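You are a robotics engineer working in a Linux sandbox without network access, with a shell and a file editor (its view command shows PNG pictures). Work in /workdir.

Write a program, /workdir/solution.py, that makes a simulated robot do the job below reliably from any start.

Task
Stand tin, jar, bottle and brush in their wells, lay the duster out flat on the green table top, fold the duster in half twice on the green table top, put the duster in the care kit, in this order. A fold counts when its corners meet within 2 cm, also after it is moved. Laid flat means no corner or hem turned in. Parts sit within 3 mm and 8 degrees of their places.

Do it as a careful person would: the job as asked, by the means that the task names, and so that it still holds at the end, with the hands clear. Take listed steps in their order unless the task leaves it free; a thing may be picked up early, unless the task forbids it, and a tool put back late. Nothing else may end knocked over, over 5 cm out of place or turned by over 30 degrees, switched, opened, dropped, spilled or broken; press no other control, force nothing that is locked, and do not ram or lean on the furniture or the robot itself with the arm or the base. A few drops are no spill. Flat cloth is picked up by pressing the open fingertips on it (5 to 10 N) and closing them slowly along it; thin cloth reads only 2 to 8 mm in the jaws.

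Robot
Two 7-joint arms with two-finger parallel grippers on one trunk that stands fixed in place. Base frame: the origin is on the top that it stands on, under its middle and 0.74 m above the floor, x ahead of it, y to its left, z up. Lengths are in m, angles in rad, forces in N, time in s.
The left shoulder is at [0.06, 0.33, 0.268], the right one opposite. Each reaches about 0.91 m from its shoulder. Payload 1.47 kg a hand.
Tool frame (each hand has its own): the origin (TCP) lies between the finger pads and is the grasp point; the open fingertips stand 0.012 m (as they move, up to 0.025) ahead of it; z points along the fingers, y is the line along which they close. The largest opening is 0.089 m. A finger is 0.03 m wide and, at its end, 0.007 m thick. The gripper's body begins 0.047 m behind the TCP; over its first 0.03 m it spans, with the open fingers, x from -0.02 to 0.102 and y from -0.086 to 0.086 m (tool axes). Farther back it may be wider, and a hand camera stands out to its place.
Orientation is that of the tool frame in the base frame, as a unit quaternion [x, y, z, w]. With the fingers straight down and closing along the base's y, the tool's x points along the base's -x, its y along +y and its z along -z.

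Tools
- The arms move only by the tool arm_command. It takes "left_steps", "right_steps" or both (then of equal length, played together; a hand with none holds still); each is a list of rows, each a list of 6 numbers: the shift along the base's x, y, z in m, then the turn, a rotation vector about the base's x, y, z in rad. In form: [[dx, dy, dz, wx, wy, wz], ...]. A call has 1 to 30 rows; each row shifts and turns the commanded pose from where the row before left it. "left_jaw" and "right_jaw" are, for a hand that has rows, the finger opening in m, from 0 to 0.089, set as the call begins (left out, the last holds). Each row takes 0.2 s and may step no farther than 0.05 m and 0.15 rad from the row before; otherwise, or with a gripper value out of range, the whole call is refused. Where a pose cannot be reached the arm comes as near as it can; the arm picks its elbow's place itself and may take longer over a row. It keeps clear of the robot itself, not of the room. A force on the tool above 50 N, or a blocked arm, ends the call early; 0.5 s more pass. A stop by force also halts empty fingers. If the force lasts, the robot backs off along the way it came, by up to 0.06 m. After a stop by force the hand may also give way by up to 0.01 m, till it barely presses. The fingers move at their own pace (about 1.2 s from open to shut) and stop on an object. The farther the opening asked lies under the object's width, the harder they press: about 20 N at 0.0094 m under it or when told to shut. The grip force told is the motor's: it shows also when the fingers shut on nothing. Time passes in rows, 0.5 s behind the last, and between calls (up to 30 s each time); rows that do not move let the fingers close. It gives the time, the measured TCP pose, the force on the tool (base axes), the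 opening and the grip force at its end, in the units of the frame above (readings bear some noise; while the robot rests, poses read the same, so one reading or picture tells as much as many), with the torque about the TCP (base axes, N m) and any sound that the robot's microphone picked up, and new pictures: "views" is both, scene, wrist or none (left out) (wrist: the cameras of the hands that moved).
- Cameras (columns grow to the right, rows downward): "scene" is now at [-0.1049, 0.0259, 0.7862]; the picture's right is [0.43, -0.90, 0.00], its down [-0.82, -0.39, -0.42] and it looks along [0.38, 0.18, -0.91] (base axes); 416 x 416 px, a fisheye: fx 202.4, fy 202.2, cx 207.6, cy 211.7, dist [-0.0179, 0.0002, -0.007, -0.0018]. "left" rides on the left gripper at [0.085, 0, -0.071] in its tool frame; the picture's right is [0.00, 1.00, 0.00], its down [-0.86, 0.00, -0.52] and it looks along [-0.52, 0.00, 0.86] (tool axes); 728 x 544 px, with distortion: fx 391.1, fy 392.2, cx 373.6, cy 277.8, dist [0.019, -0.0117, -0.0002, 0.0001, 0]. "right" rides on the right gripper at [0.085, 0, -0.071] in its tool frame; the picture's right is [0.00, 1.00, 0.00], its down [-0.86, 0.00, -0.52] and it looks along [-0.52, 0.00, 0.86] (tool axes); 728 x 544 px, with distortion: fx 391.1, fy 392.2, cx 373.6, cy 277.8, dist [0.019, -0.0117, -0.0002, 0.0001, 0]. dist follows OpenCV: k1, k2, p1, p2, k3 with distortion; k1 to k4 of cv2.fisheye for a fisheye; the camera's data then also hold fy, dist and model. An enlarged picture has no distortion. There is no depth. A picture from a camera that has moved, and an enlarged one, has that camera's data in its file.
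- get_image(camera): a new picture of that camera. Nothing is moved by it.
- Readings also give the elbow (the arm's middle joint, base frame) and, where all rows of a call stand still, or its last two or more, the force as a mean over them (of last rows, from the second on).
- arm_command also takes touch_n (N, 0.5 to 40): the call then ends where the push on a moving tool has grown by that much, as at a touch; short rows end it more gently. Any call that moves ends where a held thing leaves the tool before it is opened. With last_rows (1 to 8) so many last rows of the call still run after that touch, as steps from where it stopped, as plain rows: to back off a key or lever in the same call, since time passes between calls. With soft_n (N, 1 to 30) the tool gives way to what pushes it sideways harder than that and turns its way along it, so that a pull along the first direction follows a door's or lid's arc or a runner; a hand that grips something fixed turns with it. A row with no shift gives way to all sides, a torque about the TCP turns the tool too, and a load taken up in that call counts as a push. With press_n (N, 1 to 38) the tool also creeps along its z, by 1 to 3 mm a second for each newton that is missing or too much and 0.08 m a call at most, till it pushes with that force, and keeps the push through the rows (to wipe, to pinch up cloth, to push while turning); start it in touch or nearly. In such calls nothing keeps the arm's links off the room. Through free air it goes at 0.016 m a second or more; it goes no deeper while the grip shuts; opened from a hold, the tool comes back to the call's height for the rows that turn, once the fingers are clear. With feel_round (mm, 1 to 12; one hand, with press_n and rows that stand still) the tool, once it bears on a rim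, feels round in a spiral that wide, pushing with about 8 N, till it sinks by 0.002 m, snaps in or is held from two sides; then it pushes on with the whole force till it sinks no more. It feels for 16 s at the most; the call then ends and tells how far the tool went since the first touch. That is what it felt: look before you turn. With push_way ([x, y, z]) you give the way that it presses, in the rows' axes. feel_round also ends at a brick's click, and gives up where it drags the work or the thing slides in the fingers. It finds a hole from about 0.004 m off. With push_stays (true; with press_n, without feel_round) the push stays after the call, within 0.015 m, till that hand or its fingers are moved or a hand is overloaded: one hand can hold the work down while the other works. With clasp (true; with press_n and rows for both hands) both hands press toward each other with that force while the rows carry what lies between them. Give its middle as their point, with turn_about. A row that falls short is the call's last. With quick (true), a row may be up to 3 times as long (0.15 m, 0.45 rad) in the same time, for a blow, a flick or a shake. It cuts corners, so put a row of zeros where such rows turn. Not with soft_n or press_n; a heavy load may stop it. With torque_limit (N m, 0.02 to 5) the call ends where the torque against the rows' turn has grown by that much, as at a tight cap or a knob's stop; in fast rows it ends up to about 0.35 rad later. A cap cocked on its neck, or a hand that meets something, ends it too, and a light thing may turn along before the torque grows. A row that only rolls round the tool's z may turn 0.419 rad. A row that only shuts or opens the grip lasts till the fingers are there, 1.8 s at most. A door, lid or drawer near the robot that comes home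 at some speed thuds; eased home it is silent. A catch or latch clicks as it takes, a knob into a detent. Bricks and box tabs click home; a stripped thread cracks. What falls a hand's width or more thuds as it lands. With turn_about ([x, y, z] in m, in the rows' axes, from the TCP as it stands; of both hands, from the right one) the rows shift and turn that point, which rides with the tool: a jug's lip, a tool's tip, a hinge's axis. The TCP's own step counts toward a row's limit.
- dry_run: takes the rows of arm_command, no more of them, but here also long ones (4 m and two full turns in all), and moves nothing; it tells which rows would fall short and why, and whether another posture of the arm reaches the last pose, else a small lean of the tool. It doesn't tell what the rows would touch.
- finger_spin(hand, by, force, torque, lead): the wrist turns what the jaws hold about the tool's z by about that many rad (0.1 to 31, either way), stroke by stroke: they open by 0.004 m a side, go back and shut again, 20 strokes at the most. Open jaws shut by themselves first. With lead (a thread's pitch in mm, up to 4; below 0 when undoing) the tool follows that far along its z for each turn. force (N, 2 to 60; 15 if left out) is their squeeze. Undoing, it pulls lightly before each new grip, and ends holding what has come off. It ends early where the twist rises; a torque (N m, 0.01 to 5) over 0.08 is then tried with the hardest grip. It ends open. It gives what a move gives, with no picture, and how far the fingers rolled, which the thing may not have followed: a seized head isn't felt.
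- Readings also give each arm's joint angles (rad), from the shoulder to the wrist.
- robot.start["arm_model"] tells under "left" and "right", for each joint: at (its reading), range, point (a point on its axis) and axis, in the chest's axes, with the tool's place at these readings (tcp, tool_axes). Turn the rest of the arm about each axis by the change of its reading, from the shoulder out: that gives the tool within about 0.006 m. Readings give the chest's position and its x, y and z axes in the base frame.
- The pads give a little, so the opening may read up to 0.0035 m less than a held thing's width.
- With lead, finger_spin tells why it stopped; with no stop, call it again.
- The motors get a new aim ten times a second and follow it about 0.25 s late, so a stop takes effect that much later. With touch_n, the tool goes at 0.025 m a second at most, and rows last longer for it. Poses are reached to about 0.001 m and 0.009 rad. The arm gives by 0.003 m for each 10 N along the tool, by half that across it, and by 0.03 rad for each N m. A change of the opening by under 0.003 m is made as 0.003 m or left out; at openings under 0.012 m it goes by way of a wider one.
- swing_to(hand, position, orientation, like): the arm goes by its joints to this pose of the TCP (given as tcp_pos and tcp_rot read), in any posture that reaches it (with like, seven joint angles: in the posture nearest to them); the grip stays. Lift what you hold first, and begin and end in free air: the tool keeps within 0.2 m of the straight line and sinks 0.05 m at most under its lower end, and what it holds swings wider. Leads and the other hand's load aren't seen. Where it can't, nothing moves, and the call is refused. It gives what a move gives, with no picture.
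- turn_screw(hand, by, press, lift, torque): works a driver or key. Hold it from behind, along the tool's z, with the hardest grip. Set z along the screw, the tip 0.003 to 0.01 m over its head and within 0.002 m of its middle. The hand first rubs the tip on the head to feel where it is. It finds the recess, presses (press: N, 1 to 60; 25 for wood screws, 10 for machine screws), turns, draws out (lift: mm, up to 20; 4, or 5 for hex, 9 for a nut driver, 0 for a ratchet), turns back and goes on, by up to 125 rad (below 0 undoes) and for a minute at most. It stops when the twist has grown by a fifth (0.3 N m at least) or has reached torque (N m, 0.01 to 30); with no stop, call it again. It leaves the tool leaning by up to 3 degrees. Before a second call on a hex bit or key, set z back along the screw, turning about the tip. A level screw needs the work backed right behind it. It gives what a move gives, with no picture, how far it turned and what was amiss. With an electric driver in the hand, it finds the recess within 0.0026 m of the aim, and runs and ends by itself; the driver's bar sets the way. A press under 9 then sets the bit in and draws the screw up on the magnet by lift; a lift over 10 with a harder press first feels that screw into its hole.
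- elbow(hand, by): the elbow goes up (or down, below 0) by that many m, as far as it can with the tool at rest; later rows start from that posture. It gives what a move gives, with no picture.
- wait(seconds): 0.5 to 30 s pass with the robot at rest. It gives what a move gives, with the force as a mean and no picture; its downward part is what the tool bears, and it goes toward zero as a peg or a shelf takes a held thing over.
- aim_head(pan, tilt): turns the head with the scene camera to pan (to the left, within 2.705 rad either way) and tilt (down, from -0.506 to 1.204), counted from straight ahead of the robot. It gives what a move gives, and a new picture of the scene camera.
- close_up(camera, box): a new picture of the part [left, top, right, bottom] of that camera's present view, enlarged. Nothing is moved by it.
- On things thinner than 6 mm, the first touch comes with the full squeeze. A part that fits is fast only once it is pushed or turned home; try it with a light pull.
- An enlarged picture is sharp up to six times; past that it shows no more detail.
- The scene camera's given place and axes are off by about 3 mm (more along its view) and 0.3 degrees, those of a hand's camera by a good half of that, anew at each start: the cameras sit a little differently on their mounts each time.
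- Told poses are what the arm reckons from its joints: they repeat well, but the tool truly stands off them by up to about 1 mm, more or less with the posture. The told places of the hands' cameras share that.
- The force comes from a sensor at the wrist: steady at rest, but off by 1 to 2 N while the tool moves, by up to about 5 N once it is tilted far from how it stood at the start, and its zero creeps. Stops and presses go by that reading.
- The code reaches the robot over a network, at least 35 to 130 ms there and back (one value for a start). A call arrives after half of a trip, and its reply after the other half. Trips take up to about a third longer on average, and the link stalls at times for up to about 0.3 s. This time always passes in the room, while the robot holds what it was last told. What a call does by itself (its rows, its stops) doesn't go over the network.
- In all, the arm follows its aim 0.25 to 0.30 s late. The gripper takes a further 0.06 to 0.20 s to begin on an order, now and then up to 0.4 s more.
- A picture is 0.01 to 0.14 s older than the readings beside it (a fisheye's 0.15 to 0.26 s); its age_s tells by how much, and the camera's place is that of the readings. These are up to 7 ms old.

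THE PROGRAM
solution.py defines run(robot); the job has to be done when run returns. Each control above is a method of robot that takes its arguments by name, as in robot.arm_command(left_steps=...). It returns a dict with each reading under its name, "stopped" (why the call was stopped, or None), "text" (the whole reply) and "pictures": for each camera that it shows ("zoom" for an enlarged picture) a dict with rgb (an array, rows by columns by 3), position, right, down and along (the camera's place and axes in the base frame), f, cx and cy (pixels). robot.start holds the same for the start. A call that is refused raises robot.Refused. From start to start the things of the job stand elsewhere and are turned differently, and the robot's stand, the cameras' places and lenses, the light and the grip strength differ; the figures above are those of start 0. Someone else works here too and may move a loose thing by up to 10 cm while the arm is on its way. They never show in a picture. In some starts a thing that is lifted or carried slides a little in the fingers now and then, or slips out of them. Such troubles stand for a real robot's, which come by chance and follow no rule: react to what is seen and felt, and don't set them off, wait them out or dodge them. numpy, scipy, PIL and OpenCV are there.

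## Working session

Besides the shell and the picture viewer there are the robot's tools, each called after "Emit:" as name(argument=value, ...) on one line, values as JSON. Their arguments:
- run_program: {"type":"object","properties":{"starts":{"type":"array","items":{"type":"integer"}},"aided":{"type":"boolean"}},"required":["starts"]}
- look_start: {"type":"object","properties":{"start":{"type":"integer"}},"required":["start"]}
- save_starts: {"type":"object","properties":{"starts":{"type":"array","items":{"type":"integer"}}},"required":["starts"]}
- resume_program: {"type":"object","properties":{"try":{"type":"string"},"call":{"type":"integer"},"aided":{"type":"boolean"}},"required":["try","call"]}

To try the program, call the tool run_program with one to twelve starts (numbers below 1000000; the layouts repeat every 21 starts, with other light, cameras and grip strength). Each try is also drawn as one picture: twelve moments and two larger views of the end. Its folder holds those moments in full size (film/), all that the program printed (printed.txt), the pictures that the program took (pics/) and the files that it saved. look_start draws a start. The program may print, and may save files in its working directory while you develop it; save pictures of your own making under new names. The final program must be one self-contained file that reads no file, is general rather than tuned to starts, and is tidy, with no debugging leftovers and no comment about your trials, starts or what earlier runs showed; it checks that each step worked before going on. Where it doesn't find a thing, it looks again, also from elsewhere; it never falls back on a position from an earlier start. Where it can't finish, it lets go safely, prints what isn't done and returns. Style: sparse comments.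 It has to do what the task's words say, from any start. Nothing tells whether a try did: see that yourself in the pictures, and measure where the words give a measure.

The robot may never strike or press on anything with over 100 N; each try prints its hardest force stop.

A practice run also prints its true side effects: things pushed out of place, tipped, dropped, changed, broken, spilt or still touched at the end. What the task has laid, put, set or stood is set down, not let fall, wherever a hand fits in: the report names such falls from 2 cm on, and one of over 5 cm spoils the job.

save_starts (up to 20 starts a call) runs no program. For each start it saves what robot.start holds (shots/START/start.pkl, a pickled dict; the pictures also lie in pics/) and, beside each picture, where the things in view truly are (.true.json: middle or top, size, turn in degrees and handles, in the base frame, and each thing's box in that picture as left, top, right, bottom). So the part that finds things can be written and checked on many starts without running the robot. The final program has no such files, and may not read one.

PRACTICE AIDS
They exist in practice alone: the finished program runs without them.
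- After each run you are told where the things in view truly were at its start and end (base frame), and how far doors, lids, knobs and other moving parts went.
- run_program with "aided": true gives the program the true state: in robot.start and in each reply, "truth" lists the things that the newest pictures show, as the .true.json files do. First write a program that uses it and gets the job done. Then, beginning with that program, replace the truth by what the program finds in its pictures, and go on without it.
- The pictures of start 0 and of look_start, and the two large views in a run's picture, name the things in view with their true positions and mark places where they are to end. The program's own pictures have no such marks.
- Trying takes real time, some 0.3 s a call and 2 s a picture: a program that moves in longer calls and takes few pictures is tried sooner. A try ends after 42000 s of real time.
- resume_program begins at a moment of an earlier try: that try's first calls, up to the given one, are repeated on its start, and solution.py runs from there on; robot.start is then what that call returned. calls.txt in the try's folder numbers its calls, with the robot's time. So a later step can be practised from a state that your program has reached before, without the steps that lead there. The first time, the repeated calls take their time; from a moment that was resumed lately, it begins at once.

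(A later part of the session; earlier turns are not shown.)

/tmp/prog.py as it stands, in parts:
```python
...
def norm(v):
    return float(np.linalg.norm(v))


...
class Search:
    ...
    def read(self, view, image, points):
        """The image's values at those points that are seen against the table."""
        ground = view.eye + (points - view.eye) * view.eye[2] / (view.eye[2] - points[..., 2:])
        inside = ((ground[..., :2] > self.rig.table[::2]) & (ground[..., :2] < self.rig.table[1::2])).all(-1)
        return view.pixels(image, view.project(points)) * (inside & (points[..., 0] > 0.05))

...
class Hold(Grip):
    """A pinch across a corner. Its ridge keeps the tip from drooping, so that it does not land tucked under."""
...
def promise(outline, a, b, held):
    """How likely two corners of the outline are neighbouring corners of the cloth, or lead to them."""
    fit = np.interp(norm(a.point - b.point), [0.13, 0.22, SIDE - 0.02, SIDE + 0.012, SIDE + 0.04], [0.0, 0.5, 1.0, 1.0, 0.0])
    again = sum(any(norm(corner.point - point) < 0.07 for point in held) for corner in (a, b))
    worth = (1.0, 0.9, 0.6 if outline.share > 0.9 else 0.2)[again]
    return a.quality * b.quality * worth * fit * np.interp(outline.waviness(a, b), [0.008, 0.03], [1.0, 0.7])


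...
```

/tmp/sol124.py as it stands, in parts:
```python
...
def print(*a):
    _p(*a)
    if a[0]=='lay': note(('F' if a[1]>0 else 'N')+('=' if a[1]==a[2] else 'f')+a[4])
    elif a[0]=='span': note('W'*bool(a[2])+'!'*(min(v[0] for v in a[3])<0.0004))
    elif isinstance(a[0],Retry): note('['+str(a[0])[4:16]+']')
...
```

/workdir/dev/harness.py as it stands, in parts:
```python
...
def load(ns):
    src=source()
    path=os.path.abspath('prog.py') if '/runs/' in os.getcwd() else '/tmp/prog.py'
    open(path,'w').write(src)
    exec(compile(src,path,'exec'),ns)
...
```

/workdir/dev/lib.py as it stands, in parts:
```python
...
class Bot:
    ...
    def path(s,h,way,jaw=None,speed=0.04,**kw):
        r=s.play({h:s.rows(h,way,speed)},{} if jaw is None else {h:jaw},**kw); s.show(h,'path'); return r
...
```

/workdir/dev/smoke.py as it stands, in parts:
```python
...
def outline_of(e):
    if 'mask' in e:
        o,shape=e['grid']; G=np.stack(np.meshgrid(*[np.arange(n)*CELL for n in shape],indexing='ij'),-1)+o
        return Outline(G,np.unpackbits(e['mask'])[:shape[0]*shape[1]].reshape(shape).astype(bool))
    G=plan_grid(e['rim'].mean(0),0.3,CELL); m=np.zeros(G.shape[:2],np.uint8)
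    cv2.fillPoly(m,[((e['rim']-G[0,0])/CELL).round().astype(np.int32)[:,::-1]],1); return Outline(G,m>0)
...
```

View /workdir/viz/m.png

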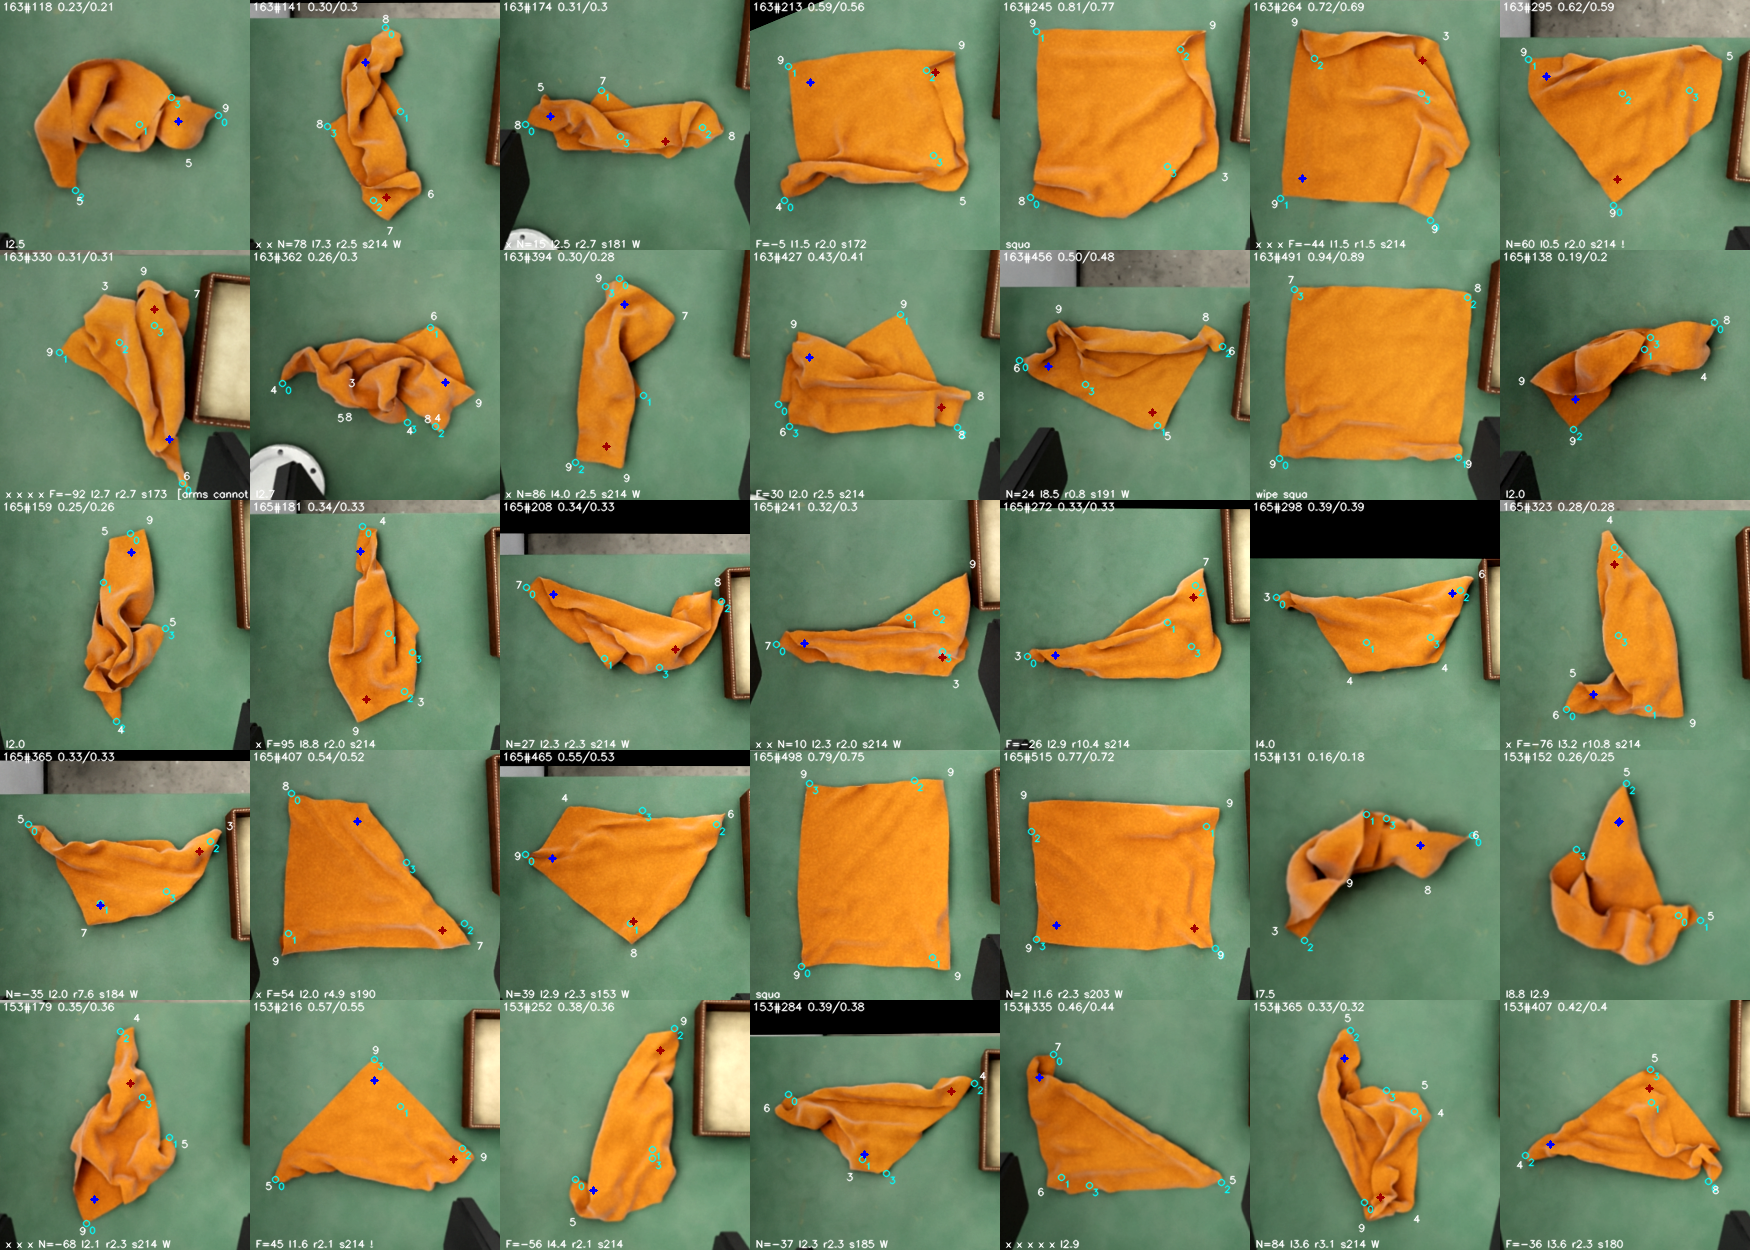

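```bash
cd /workdir && cat > dev/fl2.py <<'E'
exec(open('/workdir/dev/smoke.py').read().split("if __name__")[0])
import re
D=[]
for d in sorted(glob.glob('/workdir/runs/*_start*')):
    if not os.path.exists(d+'/log.pkl') or int(d.split('/')[-1][:3])<40: continue
    L=pickle.load(open(d+'/log.pkl','rb'))
    for k,e in enumerate(L):
        a=e['area']/SIDE**2
        if e.get('truth') and e['marks'] and a<0.9 and not e.get('stage') and os.path.exists(d+'/'+e['pic']) and (len(dict(e['marks']))==1 or re.search(r' [NF][=f]',e['note'])):
            D.append((d,k,e,L[k-1] if k else None,L[k+1]['area']/SIDE**2 if k+1<len(L) else None))
print(len(D),collections.Counter(d.split('/')[-1][:3] for d,*_ in D))
pickle.dump(D,open('/workdir/viz/flat_data.pkl','wb'))
st=collections.Counter()
for d,k,e,prev,nxt in D:
    o=outline_of(e); C=np.array(e['truth']['own_corners'])[:,:2]; b=min(int(o.share*10),6)
    ids={}
    for c in o.corners:
        dd=np.linalg.norm(C-Hold(c,0).point,axis=1); ids[c]=dd.argmin() if dd.min()<0.055 else None
    P=sorted(itertools.combinations(o.corners,2),key=lambda p:-promise(o,*p,[]))
    good=[ids[a] is not None and ids[b] is not None and (ids[a]-ids[b])%2==1 and norm(a.point-b.point)>0.13 for a,b in P]
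    st[b,'n']+=1; st[b,'avail']+=any(good); st[b,'top']+=bool(good and good[0])
print([(b,st[b,'n'],st[b,'avail'],st[b,'top']) for b in range(1,7)])
E
python dev/fl2.py; python -c "import sklearn" ; python -c "import torch"; python -c "import mujoco"
```

```text
567 Counter({'124': 184, '090': 172, '095': 129, '061': 30, '049': 23, '047': 7, '048': 7, '046': 4, '062': 2, '063': 2, '067': 1, '068': 1, '084': 1, '086': 1, '087': 1, '088': 1, '089': 1})
[(1, 47, 31, 6), (2, 111, 85, 22), (3, 123, 117, 50), (4, 92, 85, 48), (5, 68, 61, 39), (6, 126, 126, 119)]Traceback (most recent call last):
  File "<string>", line 1, in <module>
    import sklearn
ModuleNotFoundError: No module named 'sklearn'
Traceback (most recent call last):
  File "<string>", line 1, in <module>
    import torch
ModuleNotFoundError: No module named 'torch'
```

```bash
cd /workdir && wc -l src/*.py && cat src/10_head.py src/20_arm.py src/30_rig.py
```

```text
   113 src/10_head.py
   142 src/20_arm.py
   284 src/30_rig.py
   175 src/40_view.py
   156 src/45_models.py
   156 src/50_lookout.py
    86 src/55_toppled.py
   366 src/60_items.py
   166 src/65_outline.py
   262 src/70_hands.py
   271 src/80_flatten.py
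   226 src/85_fold.py
    27 src/90_run.py
  2430 total
"""Pack a leather care kit: four things into their wells, then the duster laid flat, folded twice and put in."""
import contextlib
import copy
import functools
import itertools

import cv2
import numpy as np
from scipy import ndimage
from scipy.optimize import least_squares
from scipy.spatial.distance import cdist
from scipy.spatial.transform import Rotation

HANDS = ("left", "right")
UP = np.array([0.0, 0.0, 1.0])
STILL = [0.0] * 6


class Retry(Exception):
    """A step went wrong in a way that a new look may mend."""


class Refusal(Retry):
    """The robot refused a call, and nothing moved."""


class GiveUp(Exception):
    """The job cannot be finished."""


def other(hand):
    return "right" if hand == "left" else "left"


def wrap(angle):
    return (angle + np.pi) % (2 * np.pi) - np.pi


def norm(v):
    return float(np.linalg.norm(v))


def unit(v):
    return np.asarray(v, float) / (np.linalg.norm(v, axis=-1, keepdims=True) + 1e-12)


def heading(angle):
    return np.array([np.cos(angle), np.sin(angle)])


def angle_of(v):
    return float(np.arctan2(v[1], v[0]))


def perp(v):
    v = np.asarray(v)
    return np.stack([-v[..., 1], v[..., 0]], -1)


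def cross2(a, b):
    return a[..., 0] * b[..., 1] - a[..., 1] * b[..., 0]


def at(xy, z):
    xy = np.asarray(xy, float)[..., :2]
    return np.concatenate([xy, np.broadcast_to(z, xy.shape[:-1])[..., None]], -1)


def turned(rotvec):
    return cv2.Rodrigues(np.asarray(rotvec, float))[0]


def rotvec_of(R):
    return Rotation.from_matrix(R).as_rotvec()


def placed(points, pose):
    """Points of a thing's own frame, for the thing at pose (x, y, yaw)."""
    points = np.array(points, float)
    points[..., :2] = points[..., :1] * heading(pose[2]) + points[..., 1:2] * perp(heading(pose[2])) + pose[:2]
    return points


def local(points, pose):
    d = np.asarray(points, float)[..., :2] - pose[:2]
    return np.stack([d @ heading(pose[2]), d @ perp(heading(pose[2]))], -1)


def down(yaw, pitch=0.0):
    """Fingers down, the camera's side toward yaw; pitch tips the fingers toward that side."""
    return turned(yaw * UP) @ turned([0, -pitch, 0]) @ np.diag([1.0, -1.0, -1.0])


def upright(xy, yaw=0.0, z=0.0):
    return at(xy, z), turned(yaw * UP)


def lean(R):
    return float(np.arccos(np.clip(abs(R[2, 2]), 0, 1)))


def compose(a, b):
    return a[0] + a[1] @ b[0], a[1] @ b[1]


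def inverse(a):
    return -a[1].T @ a[0], a[1].T


def tip_length(opening):
    return np.sqrt(0.055 ** 2 - (opening / 2 - 0.009) ** 2) - 0.03


# ---------------------------------------------------------------- arms and clearance

def beads(*bars):
    """Spheres (x, y, z, radius) along bars given as (start, end, radius, count)."""
    return np.vstack([np.c_[np.linspace(a, b, n), np.full(n, r)] for a, b, r, n in bars])


def hand_spheres(p, R, opening):
    w, tip = opening / 2, tip_length(opening)
    bars = [((0.045, 0, -0.095), (0.075, 0, -0.078), 0.01, 3), ((0.086, 0, -0.066), (0.086, 0, -0.066), 0.021, 1),
            ((0, -0.02, -0.105), (0, 0.02, -0.105), 0.04, 2)]
    for s in (-1, 1):
        bars += [((-0.011, s * (w + 0.003), tip - 0.004), (0.011, s * (w + 0.003), tip - 0.004), 0.004, 4),
                 ((-0.008, s * (w + 0.006), tip - 0.02), (0.008, s * (w + 0.006), tip - 0.02), 0.008, 2),
                 ((0, s * (w + 0.012), tip - 0.04), (0, s * (w + 0.024), tip - 0.064), 0.015, 3),
                 ((0, s * (w / 2 + 0.044), -0.068), (0, s * 0.045, -0.09), 0.018, 2)]
    s = beads(*bars)
    s[:, :3] = s[:, :3] @ R.T + p
    return s


TRUNK = beads(((0, 0, 0.03), (0, 0, 0.09), 0.05, 3), ((0.04, 0, 0.12), (0.04, 0, 0.12), 0.035, 1),
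              ((-0.005, 0, 0.13), (-0.11, 0, 0.76), 0.028, 18))
ARM_BEADS = 27
LENS = np.array([0.085, 0.0, -0.071])


def gap(a, b):
    return float((cdist(a[:, :3], b[:, :3]) - a[:, 3:] - b[:, 3]).min()) if len(a) and len(b) else 1.0


class Arm:
    def __init__(self, model, chest):
        self.q0, self.limits = np.array(model["at"]), np.array(model["range"])
        self.points, self.axes = np.array(model["point"]) + chest, unit(model["axis"])
        self.tcp = np.array(model["tcp"]) + chest
        self.tool = Rotation.from_matrix(np.array(model["tool_axes"]).T).as_matrix()
        self.shoulder = self.points[1]
        self.side = np.sign(self.shoulder[1])

    def fk(self, q):
        R, t, P, A = np.eye(3), np.zeros(3), np.empty((7, 3)), np.empty((7, 3))
        for i in range(7):
            P[i], A[i] = R @ self.points[i] + t, R @ self.axes[i]
            R = R @ turned(self.axes[i] * (q[i] - self.q0[i]))
            t = P[i] - R @ self.points[i]
        return R @ self.tcp + t, R @ self.tool, P, A

    def bearing(self, p):
        return angle_of(np.asarray(p)[:2] - self.shoulder[:2])

    def reach(self, p):
        return norm(np.asarray(p)[:2] - self.shoulder[:2])

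    def converge(self, q, p, R, swivel=None, rounds=6):
        """Least joint motion from q to the pose; with swivel, the elbow leans that far toward the trunk."""
        for _ in range(rounds):
            p0, R0, P, A = self.fk(q)
            J = np.vstack([np.cross(A, p0 - P).T, 0.3 * A.T])
            e = np.r_[p - p0, 0.3 * cv2.Rodrigues(R @ R0.T)[0].ravel()]
            if swivel is not None:
                ahead = unit(P[5] - P[1])
                normal = turned(self.side * swivel * ahead) @ unit(np.cross(UP, ahead))
                J = np.vstack([J, 0.3 * (np.cross(A, P[3] - P) @ normal) * (np.arange(7) < 3)])
                e = np.r_[e, -0.2 * normal @ (P[3] - P[1])]
            if norm(e) < 3e-4:
                return q
            dq = J.T @ np.linalg.solve(J @ J.T + 1e-5 * np.eye(len(e)), e)
            q = q + dq * min(1.0, 0.4 / np.abs(dq).max())
        return None

    def posture(self, p, R, swivel):
        """Elbow-up joint angles for a pose, or None."""
        wrist = p - 0.247 * R[:, 2]
        far = np.clip(self.reach(wrist) / 0.65, 0, 1)
        q = np.array([-self.side * self.bearing(wrist), 1.6 * far ** 2 - 0.7, 0.0, 2.9 - 1.7 * far, 0.0, 1.0, 0.0])
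        q[6] = rotvec_of(self.fk(q)[1].T @ R)[2] * np.sign(self.axes[6] @ self.tool[:, 2])
        q = self.converge(q, p, R, swivel, 30)
        if q is None:
            return None
        q = np.r_[wrap(q[:3]), q[3], wrap(q[4]), q[5], wrap(q[6])]
        flipped = np.r_[wrap(q[0] + np.pi), -q[1], wrap(q[2] + np.pi), q[3:]]
        return min((q, flipped), key=lambda v: abs(v[0]) + abs(v[2]))

    def swivel(self, q):
        P = self.fk(q)[2]
        ahead = unit(P[5] - P[1])
        aside = unit(np.cross(UP, ahead))
        return self.side * np.arctan2((P[1] - P[3]) @ aside, (P[3] - P[1]) @ np.cross(ahead, aside))

    def tucked(self, q):
        """The left elbow can swing out to the wall or in to the trunk: a posture nearer the middle, or None."""
        swivel = self.swivel(q) if self.side > 0 else 0.0
        if abs(q[1]) < 0.4 and swivel > (0.15 if q[3] < 2.85 else 0.35):
            return self.converge(q, *self.fk(q)[:2], swivel + 0.2 + 0.7 * (0.4 - abs(q[1])), 20)
        if swivel > 0.7 and gap(self.spheres(q, 0.0)[0][5:], TRUNK) < 0.052:
            return self.converge(q, *self.fk(q)[:2], swivel - 0.18, 20)

    def advance(self, q, p, R):
        tucked = self.tucked(q)
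        return self.converge(q if tucked is None else tucked, p, R)

    def slack(self, q):
        return float(min((q - self.limits[:, 0]).min(), (self.limits[:, 1] - q).min(), q[3] - 0.5, 3.13 - q[3]))

    def spheres(self, q, opening):
        """Spheres of the upper arm, of the forearm and of the hand."""
        p, R, P, A = self.fk(q)
        S, E, W = P[1], P[3], P[5]
        up, fore = unit(P[2] - S), A[4] * np.sign(A[4] @ (W - E))
        s, e, bend = -0.095 * self.side * A[1], 0.095 * self.side * A[3], W - 0.26 * fore
        upper = beads((at(S, 0.04), S, 0.048, 6), (S + s, S + s + 0.11 * up, 0.046, 3),
                      (S + 0.13 * up, E, 0.048, 4), (E + e / 2, E + e, 0.046, 2))
        lower = beads((bend + e, bend, 0.045, 3), (W - 0.2 * fore, W, 0.044, 5),
                      (P[6] - 0.09 * R[:, 2], P[6] + 0.02 * R[:, 2], 0.041, 4))
        return upper, lower, hand_spheres(p, R, opening)


def line(start, *stops, step=0.04, turn=0.13, long_way=False, least=1):
    """Poses along straight legs, without the start; long_way turns the other way about the vertical."""
    poses, (p0, R0) = [], start
    for p, R in stops:
        yaw = wrap(angle_of(R[:, 1]) - angle_of(R0[:, 1]))
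        if long_way and abs(yaw) > 0.5:
            yaw -= 2 * np.pi * np.sign(yaw)
        rest = rotvec_of(turned(-yaw * UP) @ R @ R0.T)
        n = int(max(least, np.ceil(norm(p - p0) / step), np.ceil((np.hypot(yaw, norm(rest)) + abs(rest[2])) / turn)))
        poses += [(p0 + (p - p0) * t, turned(yaw * t * UP) @ turned(rest * t) @ R0) for t in np.arange(1, n + 1) / n]
        p0, R0 = p, R
    return poses


def together(start, *stops, **pace):
    """Paths of equal length for the hands of these {hand: pose} stops."""
    paths = {hand: [] for hand in start}
    for a, b in zip((start,) + stops, stops):
        count = max(len(line(a[hand], b[hand], **pace)) for hand in start)
        for hand in start:
            paths[hand] += line(a[hand], b[hand], least=count, **pace)
    return paths


KIT_HALF, KIT_TOP = np.array([0.1525, 0.102]), 0.03
TRAY, TRAY_HALF, TRAY_FLOOR = np.array([0.0505, 0.0]), np.array([0.095, 0.095]), 0.005
INSERT, INSERT_HALF, INSERT_TOP = np.array([-0.0985, 0.0]), np.array([0.047, 0.095]), 0.024
WELL_FLOOR, WELL_PLAY = 0.012, 0.00075
ELBOW_ROOM = {"left": 0.262, "right": 0.21}


class Rig:
    """The robot, with what is known of the room and moves that keep clear of it."""

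    def __init__(self, robot):
        self.robot, self.state = robot, dict(robot.start)
        chest = np.array(self.state["chest position"])
        self.arms = {h: Arm(self.state["arm_model"][h], chest) for h in HANDS}
        self.aims = {hand: self.pose(hand) for hand in HANDS}
        self.table, self.edges = None, []
        self.kit, self.berth, self.leeway = None, 0.0, 0.0
        self.things = {}

    def call(self, name, **arguments):
        try:
            reply = getattr(self.robot, name)(**arguments)
        except self.robot.Refused as refusal:
            raise Refusal(refusal) from refusal
        self.state.update(reply)
        if "clock" in reply:
            for hand in HANDS:
                self.follow(hand, reply.get("stopped") or "press_n" in arguments)
        if "passed its limit" in reply["text"]:
            hand = "left" if "(left hand)" in reply["text"] else "right"
            self.things[f"bump {len(self.things)}"] = hand_spheres(*self.pose(hand), self.opening(hand))
            raise Retry(f"the {hand} hand met something")
        if "was blocked" in reply["text"]:
            raise Retry("an arm was blocked")
        return reply

    def follow(self, hand, lost):
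        """Rows add to the commanded pose, and the readings scatter round it: keep a mean."""
        (p, R), (now, S) = self.aims[hand], self.pose(hand)
        turn = rotvec_of(S @ R.T)
        share = 1.0 if lost or norm(now - p) > 0.0025 or norm(turn) > 0.02 else 0.25
        self.aims[hand] = p + share * (now - p), turned(share * turn) @ R

    def pose(self, hand):
        return np.array(self.state[hand + "_tcp_pos"]), Rotation.from_quat(self.state[hand + "_tcp_rot"]).as_matrix()

    def joints(self, hand):
        return np.array(self.state[hand + "_joint angles"])

    def opening(self, hand):
        return self.state[hand + "_opening"]

    def force(self, hand):
        return np.array(self.state[hand + "_contact_force"])

    @property
    def edge(self):
        """Where the table top ends, ahead."""
        return np.median(self.edges[-3:]) if self.edges else self.table[1] + 0.004

    def ground(self, s):
        """Height of what lies under each sphere."""
        if self.kit is None:
            return np.zeros(len(s))
        where, r = local(s, self.kit), s[:, 3:]
        height = np.where((np.abs(where) < KIT_HALF + r + self.berth).all(1), KIT_TOP, 0.0)
        height[(np.abs(where - TRAY) < TRAY_HALF - r).all(1)] = TRAY_FLOOR
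        height[(np.abs(where - INSERT) < INSERT_HALF - r).all(1)] = INSERT_TOP
        return np.where(s[:, 0] - s[:, 3] > self.edge, -0.1, height)

    def room(self, hand, q, opening, partner=None, ignore=None):
        """Spare clearance of a posture, below zero where it is too near to anything."""
        arm = self.arms[hand]
        upper, lower, tool = arm.spheres(q, opening)
        if partner is None:
            partner = self.body(other(hand))
        moving = np.vstack([upper[5:], lower, tool])
        things = [s for name, s in self.things.items() if name != ignore]
        wide = min(self.table[3] - 0.005 - (moving[:, 1] + moving[:, 3]).max(),
                   gap(moving, TRUNK) - 0.015, gap(upper[5:], TRUNK) - 0.032, gap(moving, partner) - 0.01,
                   gap(tool, partner[:ARM_BEADS]) - 0.035, gap(moving[:-len(tool)], partner[ARM_BEADS:]) - 0.035,
                   gap(np.vstack([lower[3:], tool]), upper[:9]) - 0.01)
        return min(wide + self.leeway, (arm.slack(q) - 0.04) / 10, (moving[:, 0] - moving[:, 3]).min() + ELBOW_ROOM[hand],
                   (tool[:, :2] - tool[:, 3:] - [-0.06, min(self.table[2], -0.4) - 0.11]).min(),
                   self.table[1] + 0.18 - (tool[:, 0] + tool[:, 3]).max(),
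                   gap(tool, np.vstack(things)) - 0.004 if things else 1.0,
                   (tool[:, 2] - tool[:, 3] * 0.9 - self.ground(tool)).min() + 0.002,
                   (lower[:, 2] - lower[:, 3] - self.ground(lower)).min() - 0.025)

    def body(self, hand, q=None, opening=None):
        return np.vstack(self.arms[hand].spheres(self.joints(hand) if q is None else q,
                                                 self.opening(hand) if opening is None else opening))

    def trace(self, hand, q, poses, opening, partner=None, ignore=None):
        """The postures along a path, or None if one is out of reach or too near to something."""
        partner = self.body(other(hand)) if partner is None else partner
        floor, postures = min(0.0, self.room(hand, q, opening, partner, ignore) - 0.001), []
        for p, R in poses:
            q = self.arms[hand].advance(q, p, R)
            if q is None or self.room(hand, q, opening, partner, ignore) < floor:
                return None
            postures.append(q)
        return postures

    def trace_both(self, paths, start=None, opening=None, strict=False, give=0.0):
        """The postures at the end of paths played together, or None."""
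        def room():
            return min(self.room(hand, q[hand], opening or self.opening(hand), self.body(other(hand), q[other(hand)], opening))
                       for hand in paths)

        q = {hand: self.joints(hand) for hand in HANDS} | (start or {})
        floor = 0.0 if strict else min(-give, room() - 0.001)
        for poses in zip(*paths.values()):
            for hand, pose in zip(paths, poses):
                q[hand] = self.arms[hand].advance(q[hand], *pose)
                if q[hand] is None:
                    return None
            if room() < floor:
                return None
        return q

    def postures(self, hand, p, R, opening, partner=None, ignore=None):
        for swivel in (0.8, 1.0, 0.55, 0.3, 0.0, -0.3) if hand == "left" else (0.0, -0.35, 0.35, -0.7, 0.7):
            q = self.arms[hand].posture(p, R, swivel)
            if q is None:
                return
            if self.room(hand, q, opening, partner, ignore) >= 0:
                yield q

    def set_elbow(self, hand, q):
        now, wanted = (self.arms[hand].fk(v)[2][3, 2] for v in (self.joints(hand), q))
        self.call("elbow", hand=hand, by=float(wanted - now))

    def rows_ahead(self, path):
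        """Tuck the left elbow in if need be; gives how many poses of its path it can follow before it needs that again."""
        arm, q = self.arms["left"], self.joints("left")
        tucked = arm.tucked(q)
        if tucked is not None and self.room("left", tucked, self.opening("left")) > -0.01:
            self.set_elbow("left", tucked)
            q = self.joints("left")
        limit, slack = max(self.table[3], self.leftmost(q) + 0.002), min(-0.01, arm.slack(q) - 0.02)
        for count, pose in enumerate(path, 1):
            q = arm.converge(q, *pose)
            if q is None or self.leftmost(q) > limit or arm.slack(q) < slack:
                if count == 1:
                    raise Retry("the left arm could meet the wall")
                return count - 1
            if arm.tucked(q) is not None:
                return count
        return len(path)

    def leftmost(self, q):
        spheres = self.body("left", q)[5:ARM_BEADS]
        return (spheres[:, 1] + spheres[:, 3]).max()

    def glide(self, paths, jaws=None, **options):
        """Follow poses with one hand or both; the paths are of equal length."""
        stops = [dict(zip(paths, poses)) for poses in zip(*paths.values())]
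        paths = together({hand: self.aims[hand] for hand in paths}, *stops, step=0.049, turn=0.148)
        while True:
            count = self.rows_ahead(paths["left"][:30]) if "left" in paths else 30
            arguments = {hand + "_jaw": float(w) for hand, w in (jaws or {}).items()}
            for hand, path in paths.items():
                chain = [self.aims[hand]] + path[:count]
                rows = np.array([np.r_[b[0] - a[0], rotvec_of(b[1] @ a[1].T)] for a, b in zip(chain, chain[1:])])
                rows[0] /= max(1.0, norm(rows[0, :3]) / 0.0495, norm(rows[0, 3:]) / 0.149)
                arguments[hand + "_steps"], self.aims[hand] = rows.tolist(), chain[-1]
            reply = self.call("arm_command", **arguments, **options)
            paths, jaws = {hand: path[count:] for hand, path in paths.items()}, None
            if reply["stopped"] or not all(paths.values()):
                return reply

    def move(self, hand, p, R=None, step=0.04, jaw=None, **options):
        start = self.aims[hand]
        path = line(start, (np.asarray(p, float), start[1] if R is None else R), step=step)
        return self.glide({hand: path}, None if jaw is None else {hand: jaw}, **options)

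    def shift(self, hand, by, **options):
        return self.move(hand, self.aims[hand][0] + by, **options)

    def set_jaws(self, jaws, rows=1, **options):
        arguments = {hand + "_steps": [STILL] * rows for hand in jaws}
        return self.call("arm_command", **arguments, **{hand + "_jaw": float(w) for hand, w in jaws.items()}, **options)

    def arrived(self, hand, p, R, within=0.006):
        now = self.pose(hand)
        return norm(now[0] - p) < within and norm(rotvec_of(now[1] @ R.T)) < 0.06

    def eased(self, leeway, function, *arguments):
        """Call a function with this much less clearance asked for."""
        self.leeway += leeway
        try:
            return function(*arguments)
        finally:
            self.leeway -= leeway

    def travel(self, hand, p, R, jaw=None, suits=lambda q: True):
        """Take an empty hand to a pose, in a posture that suits what is to follow. False if there is no way."""
        def go(*goal):
            return self.go_straight(hand, *goal) or self.go_by_joints(hand, *goal)

        def squeeze(*goal):
            return self.eased(0.01, go, *goal)

        arm, goal = self.arms[hand], (np.asarray(p, float), R, jaw, suits)
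        if go(*goal):
            return True
        if not any(suits(q) for q in self.postures(hand, *goal[:2], jaw or self.opening(hand))):
            return False
        hubs = [(at(arm.shoulder[:2] + 0.36 * heading(way), 0.25), down(way)) for way in (arm.bearing(p), -0.2 * arm.side)]
        return (self.get_clear(hand) and go(*goal) or any(go(*hub) and go(*goal) for hub in hubs)
                or squeeze(*goal) or any(squeeze(*hub) and squeeze(*goal) for hub in hubs))

    def get_clear(self, hand):
        """Ease a cramped arm away from what it is near, by small moves. False if none was needed or found."""
        def room(q):
            return -1.0 if q is None else self.room(hand, q, self.opening(hand)) + 0.002 * min(arm.slack(q), 0.4)

        arm, moved = self.arms[hand], False
        for _ in range(6):
            (p, R), q = self.aims[hand], self.joints(hand)
            steps = [(p + 0.02 * unit(way), R) for way in itertools.product((-1, 0, 1), (-1, 0, 1), (0, 1)) if any(way)]
            step = max(steps + [(p, turned(yaw * UP) @ R) for yaw in (-0.25, 0.25)],
                       key=lambda pose: room(arm.converge(q, *pose)) + 0.05 * pose[0][2])
            raised = arm.converge(q, p, R, arm.swivel(q) - np.clip(arm.swivel(q), -0.2, 0.2), 20) if abs(arm.swivel(q)) > 0.35 else q
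            gains = [room(v) - room(q) for v in (arm.converge(q, *step), raised)]
            if room(q) > 0.02 or max(gains) < 0.001:
                break
            moved = True
            if gains[0] > gains[1]:
                self.move(hand, *step)
            else:
                self.set_elbow(hand, raised)
        return moved

    def go_straight(self, hand, p, R, jaw=None, suits=lambda q: True):
        start, opening = self.pose(hand), max(self.opening(hand), jaw or 0.0)
        near = norm(start[0][:2] - p[:2]) < 0.03 and norm(rotvec_of(R @ start[1].T)) < 0.4
        for level, long_way in itertools.product((0.0,) * near + (0.14, 0.22), (False, True)):
            top = max(level, min(start[0][2], p[2]))
            stops = [(at(start[0], top), start[1])] * bool(start[0][2] < top - 0.005)
            stops += [(at(p, top), R)] * bool(p[2] < top - 0.005)
            path = line(start, *stops, (p, R), long_way=long_way)
            postures = self.trace(hand, self.joints(hand), path, opening)
            if postures and self.room(hand, postures[-1], jaw or opening) >= 0 and suits(postures[-1]):
                self.glide({hand: path}, None if jaw is None else {hand: jaw})
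                return self.arrived(hand, p, R) and self.eased(0.004, suits, self.joints(hand))
        return False

    def go_by_joints(self, hand, p, R, jaw=None, suits=lambda q: True):
        opening = jaw or self.opening(hand)
        for level in (0.17, 0.24, 0.32):
            top = (at(p, max(p[2], level)), R)
            descent = line(top, (p, R))
            for q in self.postures(hand, *top, opening):
                postures = self.trace(hand, q, descent, opening)
                if postures and suits(postures[-1]) and self.swing(hand, q, *top, level):
                    if self.trace(hand, self.joints(hand), descent, opening):
                        self.move(hand, p, R, jaw=jaw)
                        return self.arrived(hand, p, R) and self.eased(0.004, suits, self.joints(hand))
        return False

    def swing(self, hand, goal, p, R, level):
        start, opening, partner = self.pose(hand), self.opening(hand), self.body(other(hand))
        rise = line(start, (at(start[0], max(start[0][2], level)), start[1]))
        postures = self.trace(hand, self.joints(hand), rise, opening)
        if not postures:
            return False
        q, arm = postures[-1], self.arms[hand]
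        floor = min(0.0, self.room(hand, q, opening) - 0.002)
        for t in np.linspace(0, 1, 14):
            between = q + t * (goal - q)
            if self.room(hand, between, opening, partner) < floor or arm.fk(between)[0][2] < 0.13:
                return False
        if start[0][2] < level - 0.005:
            self.glide({hand: rise})
        try:
            self.call("swing_to", hand=hand, position=p.tolist(), like=goal.tolist(),
                      orientation=Rotation.from_matrix(R).as_quat().tolist())
        except Refusal:
            return False
        return self.arrived(hand, p, R)
```

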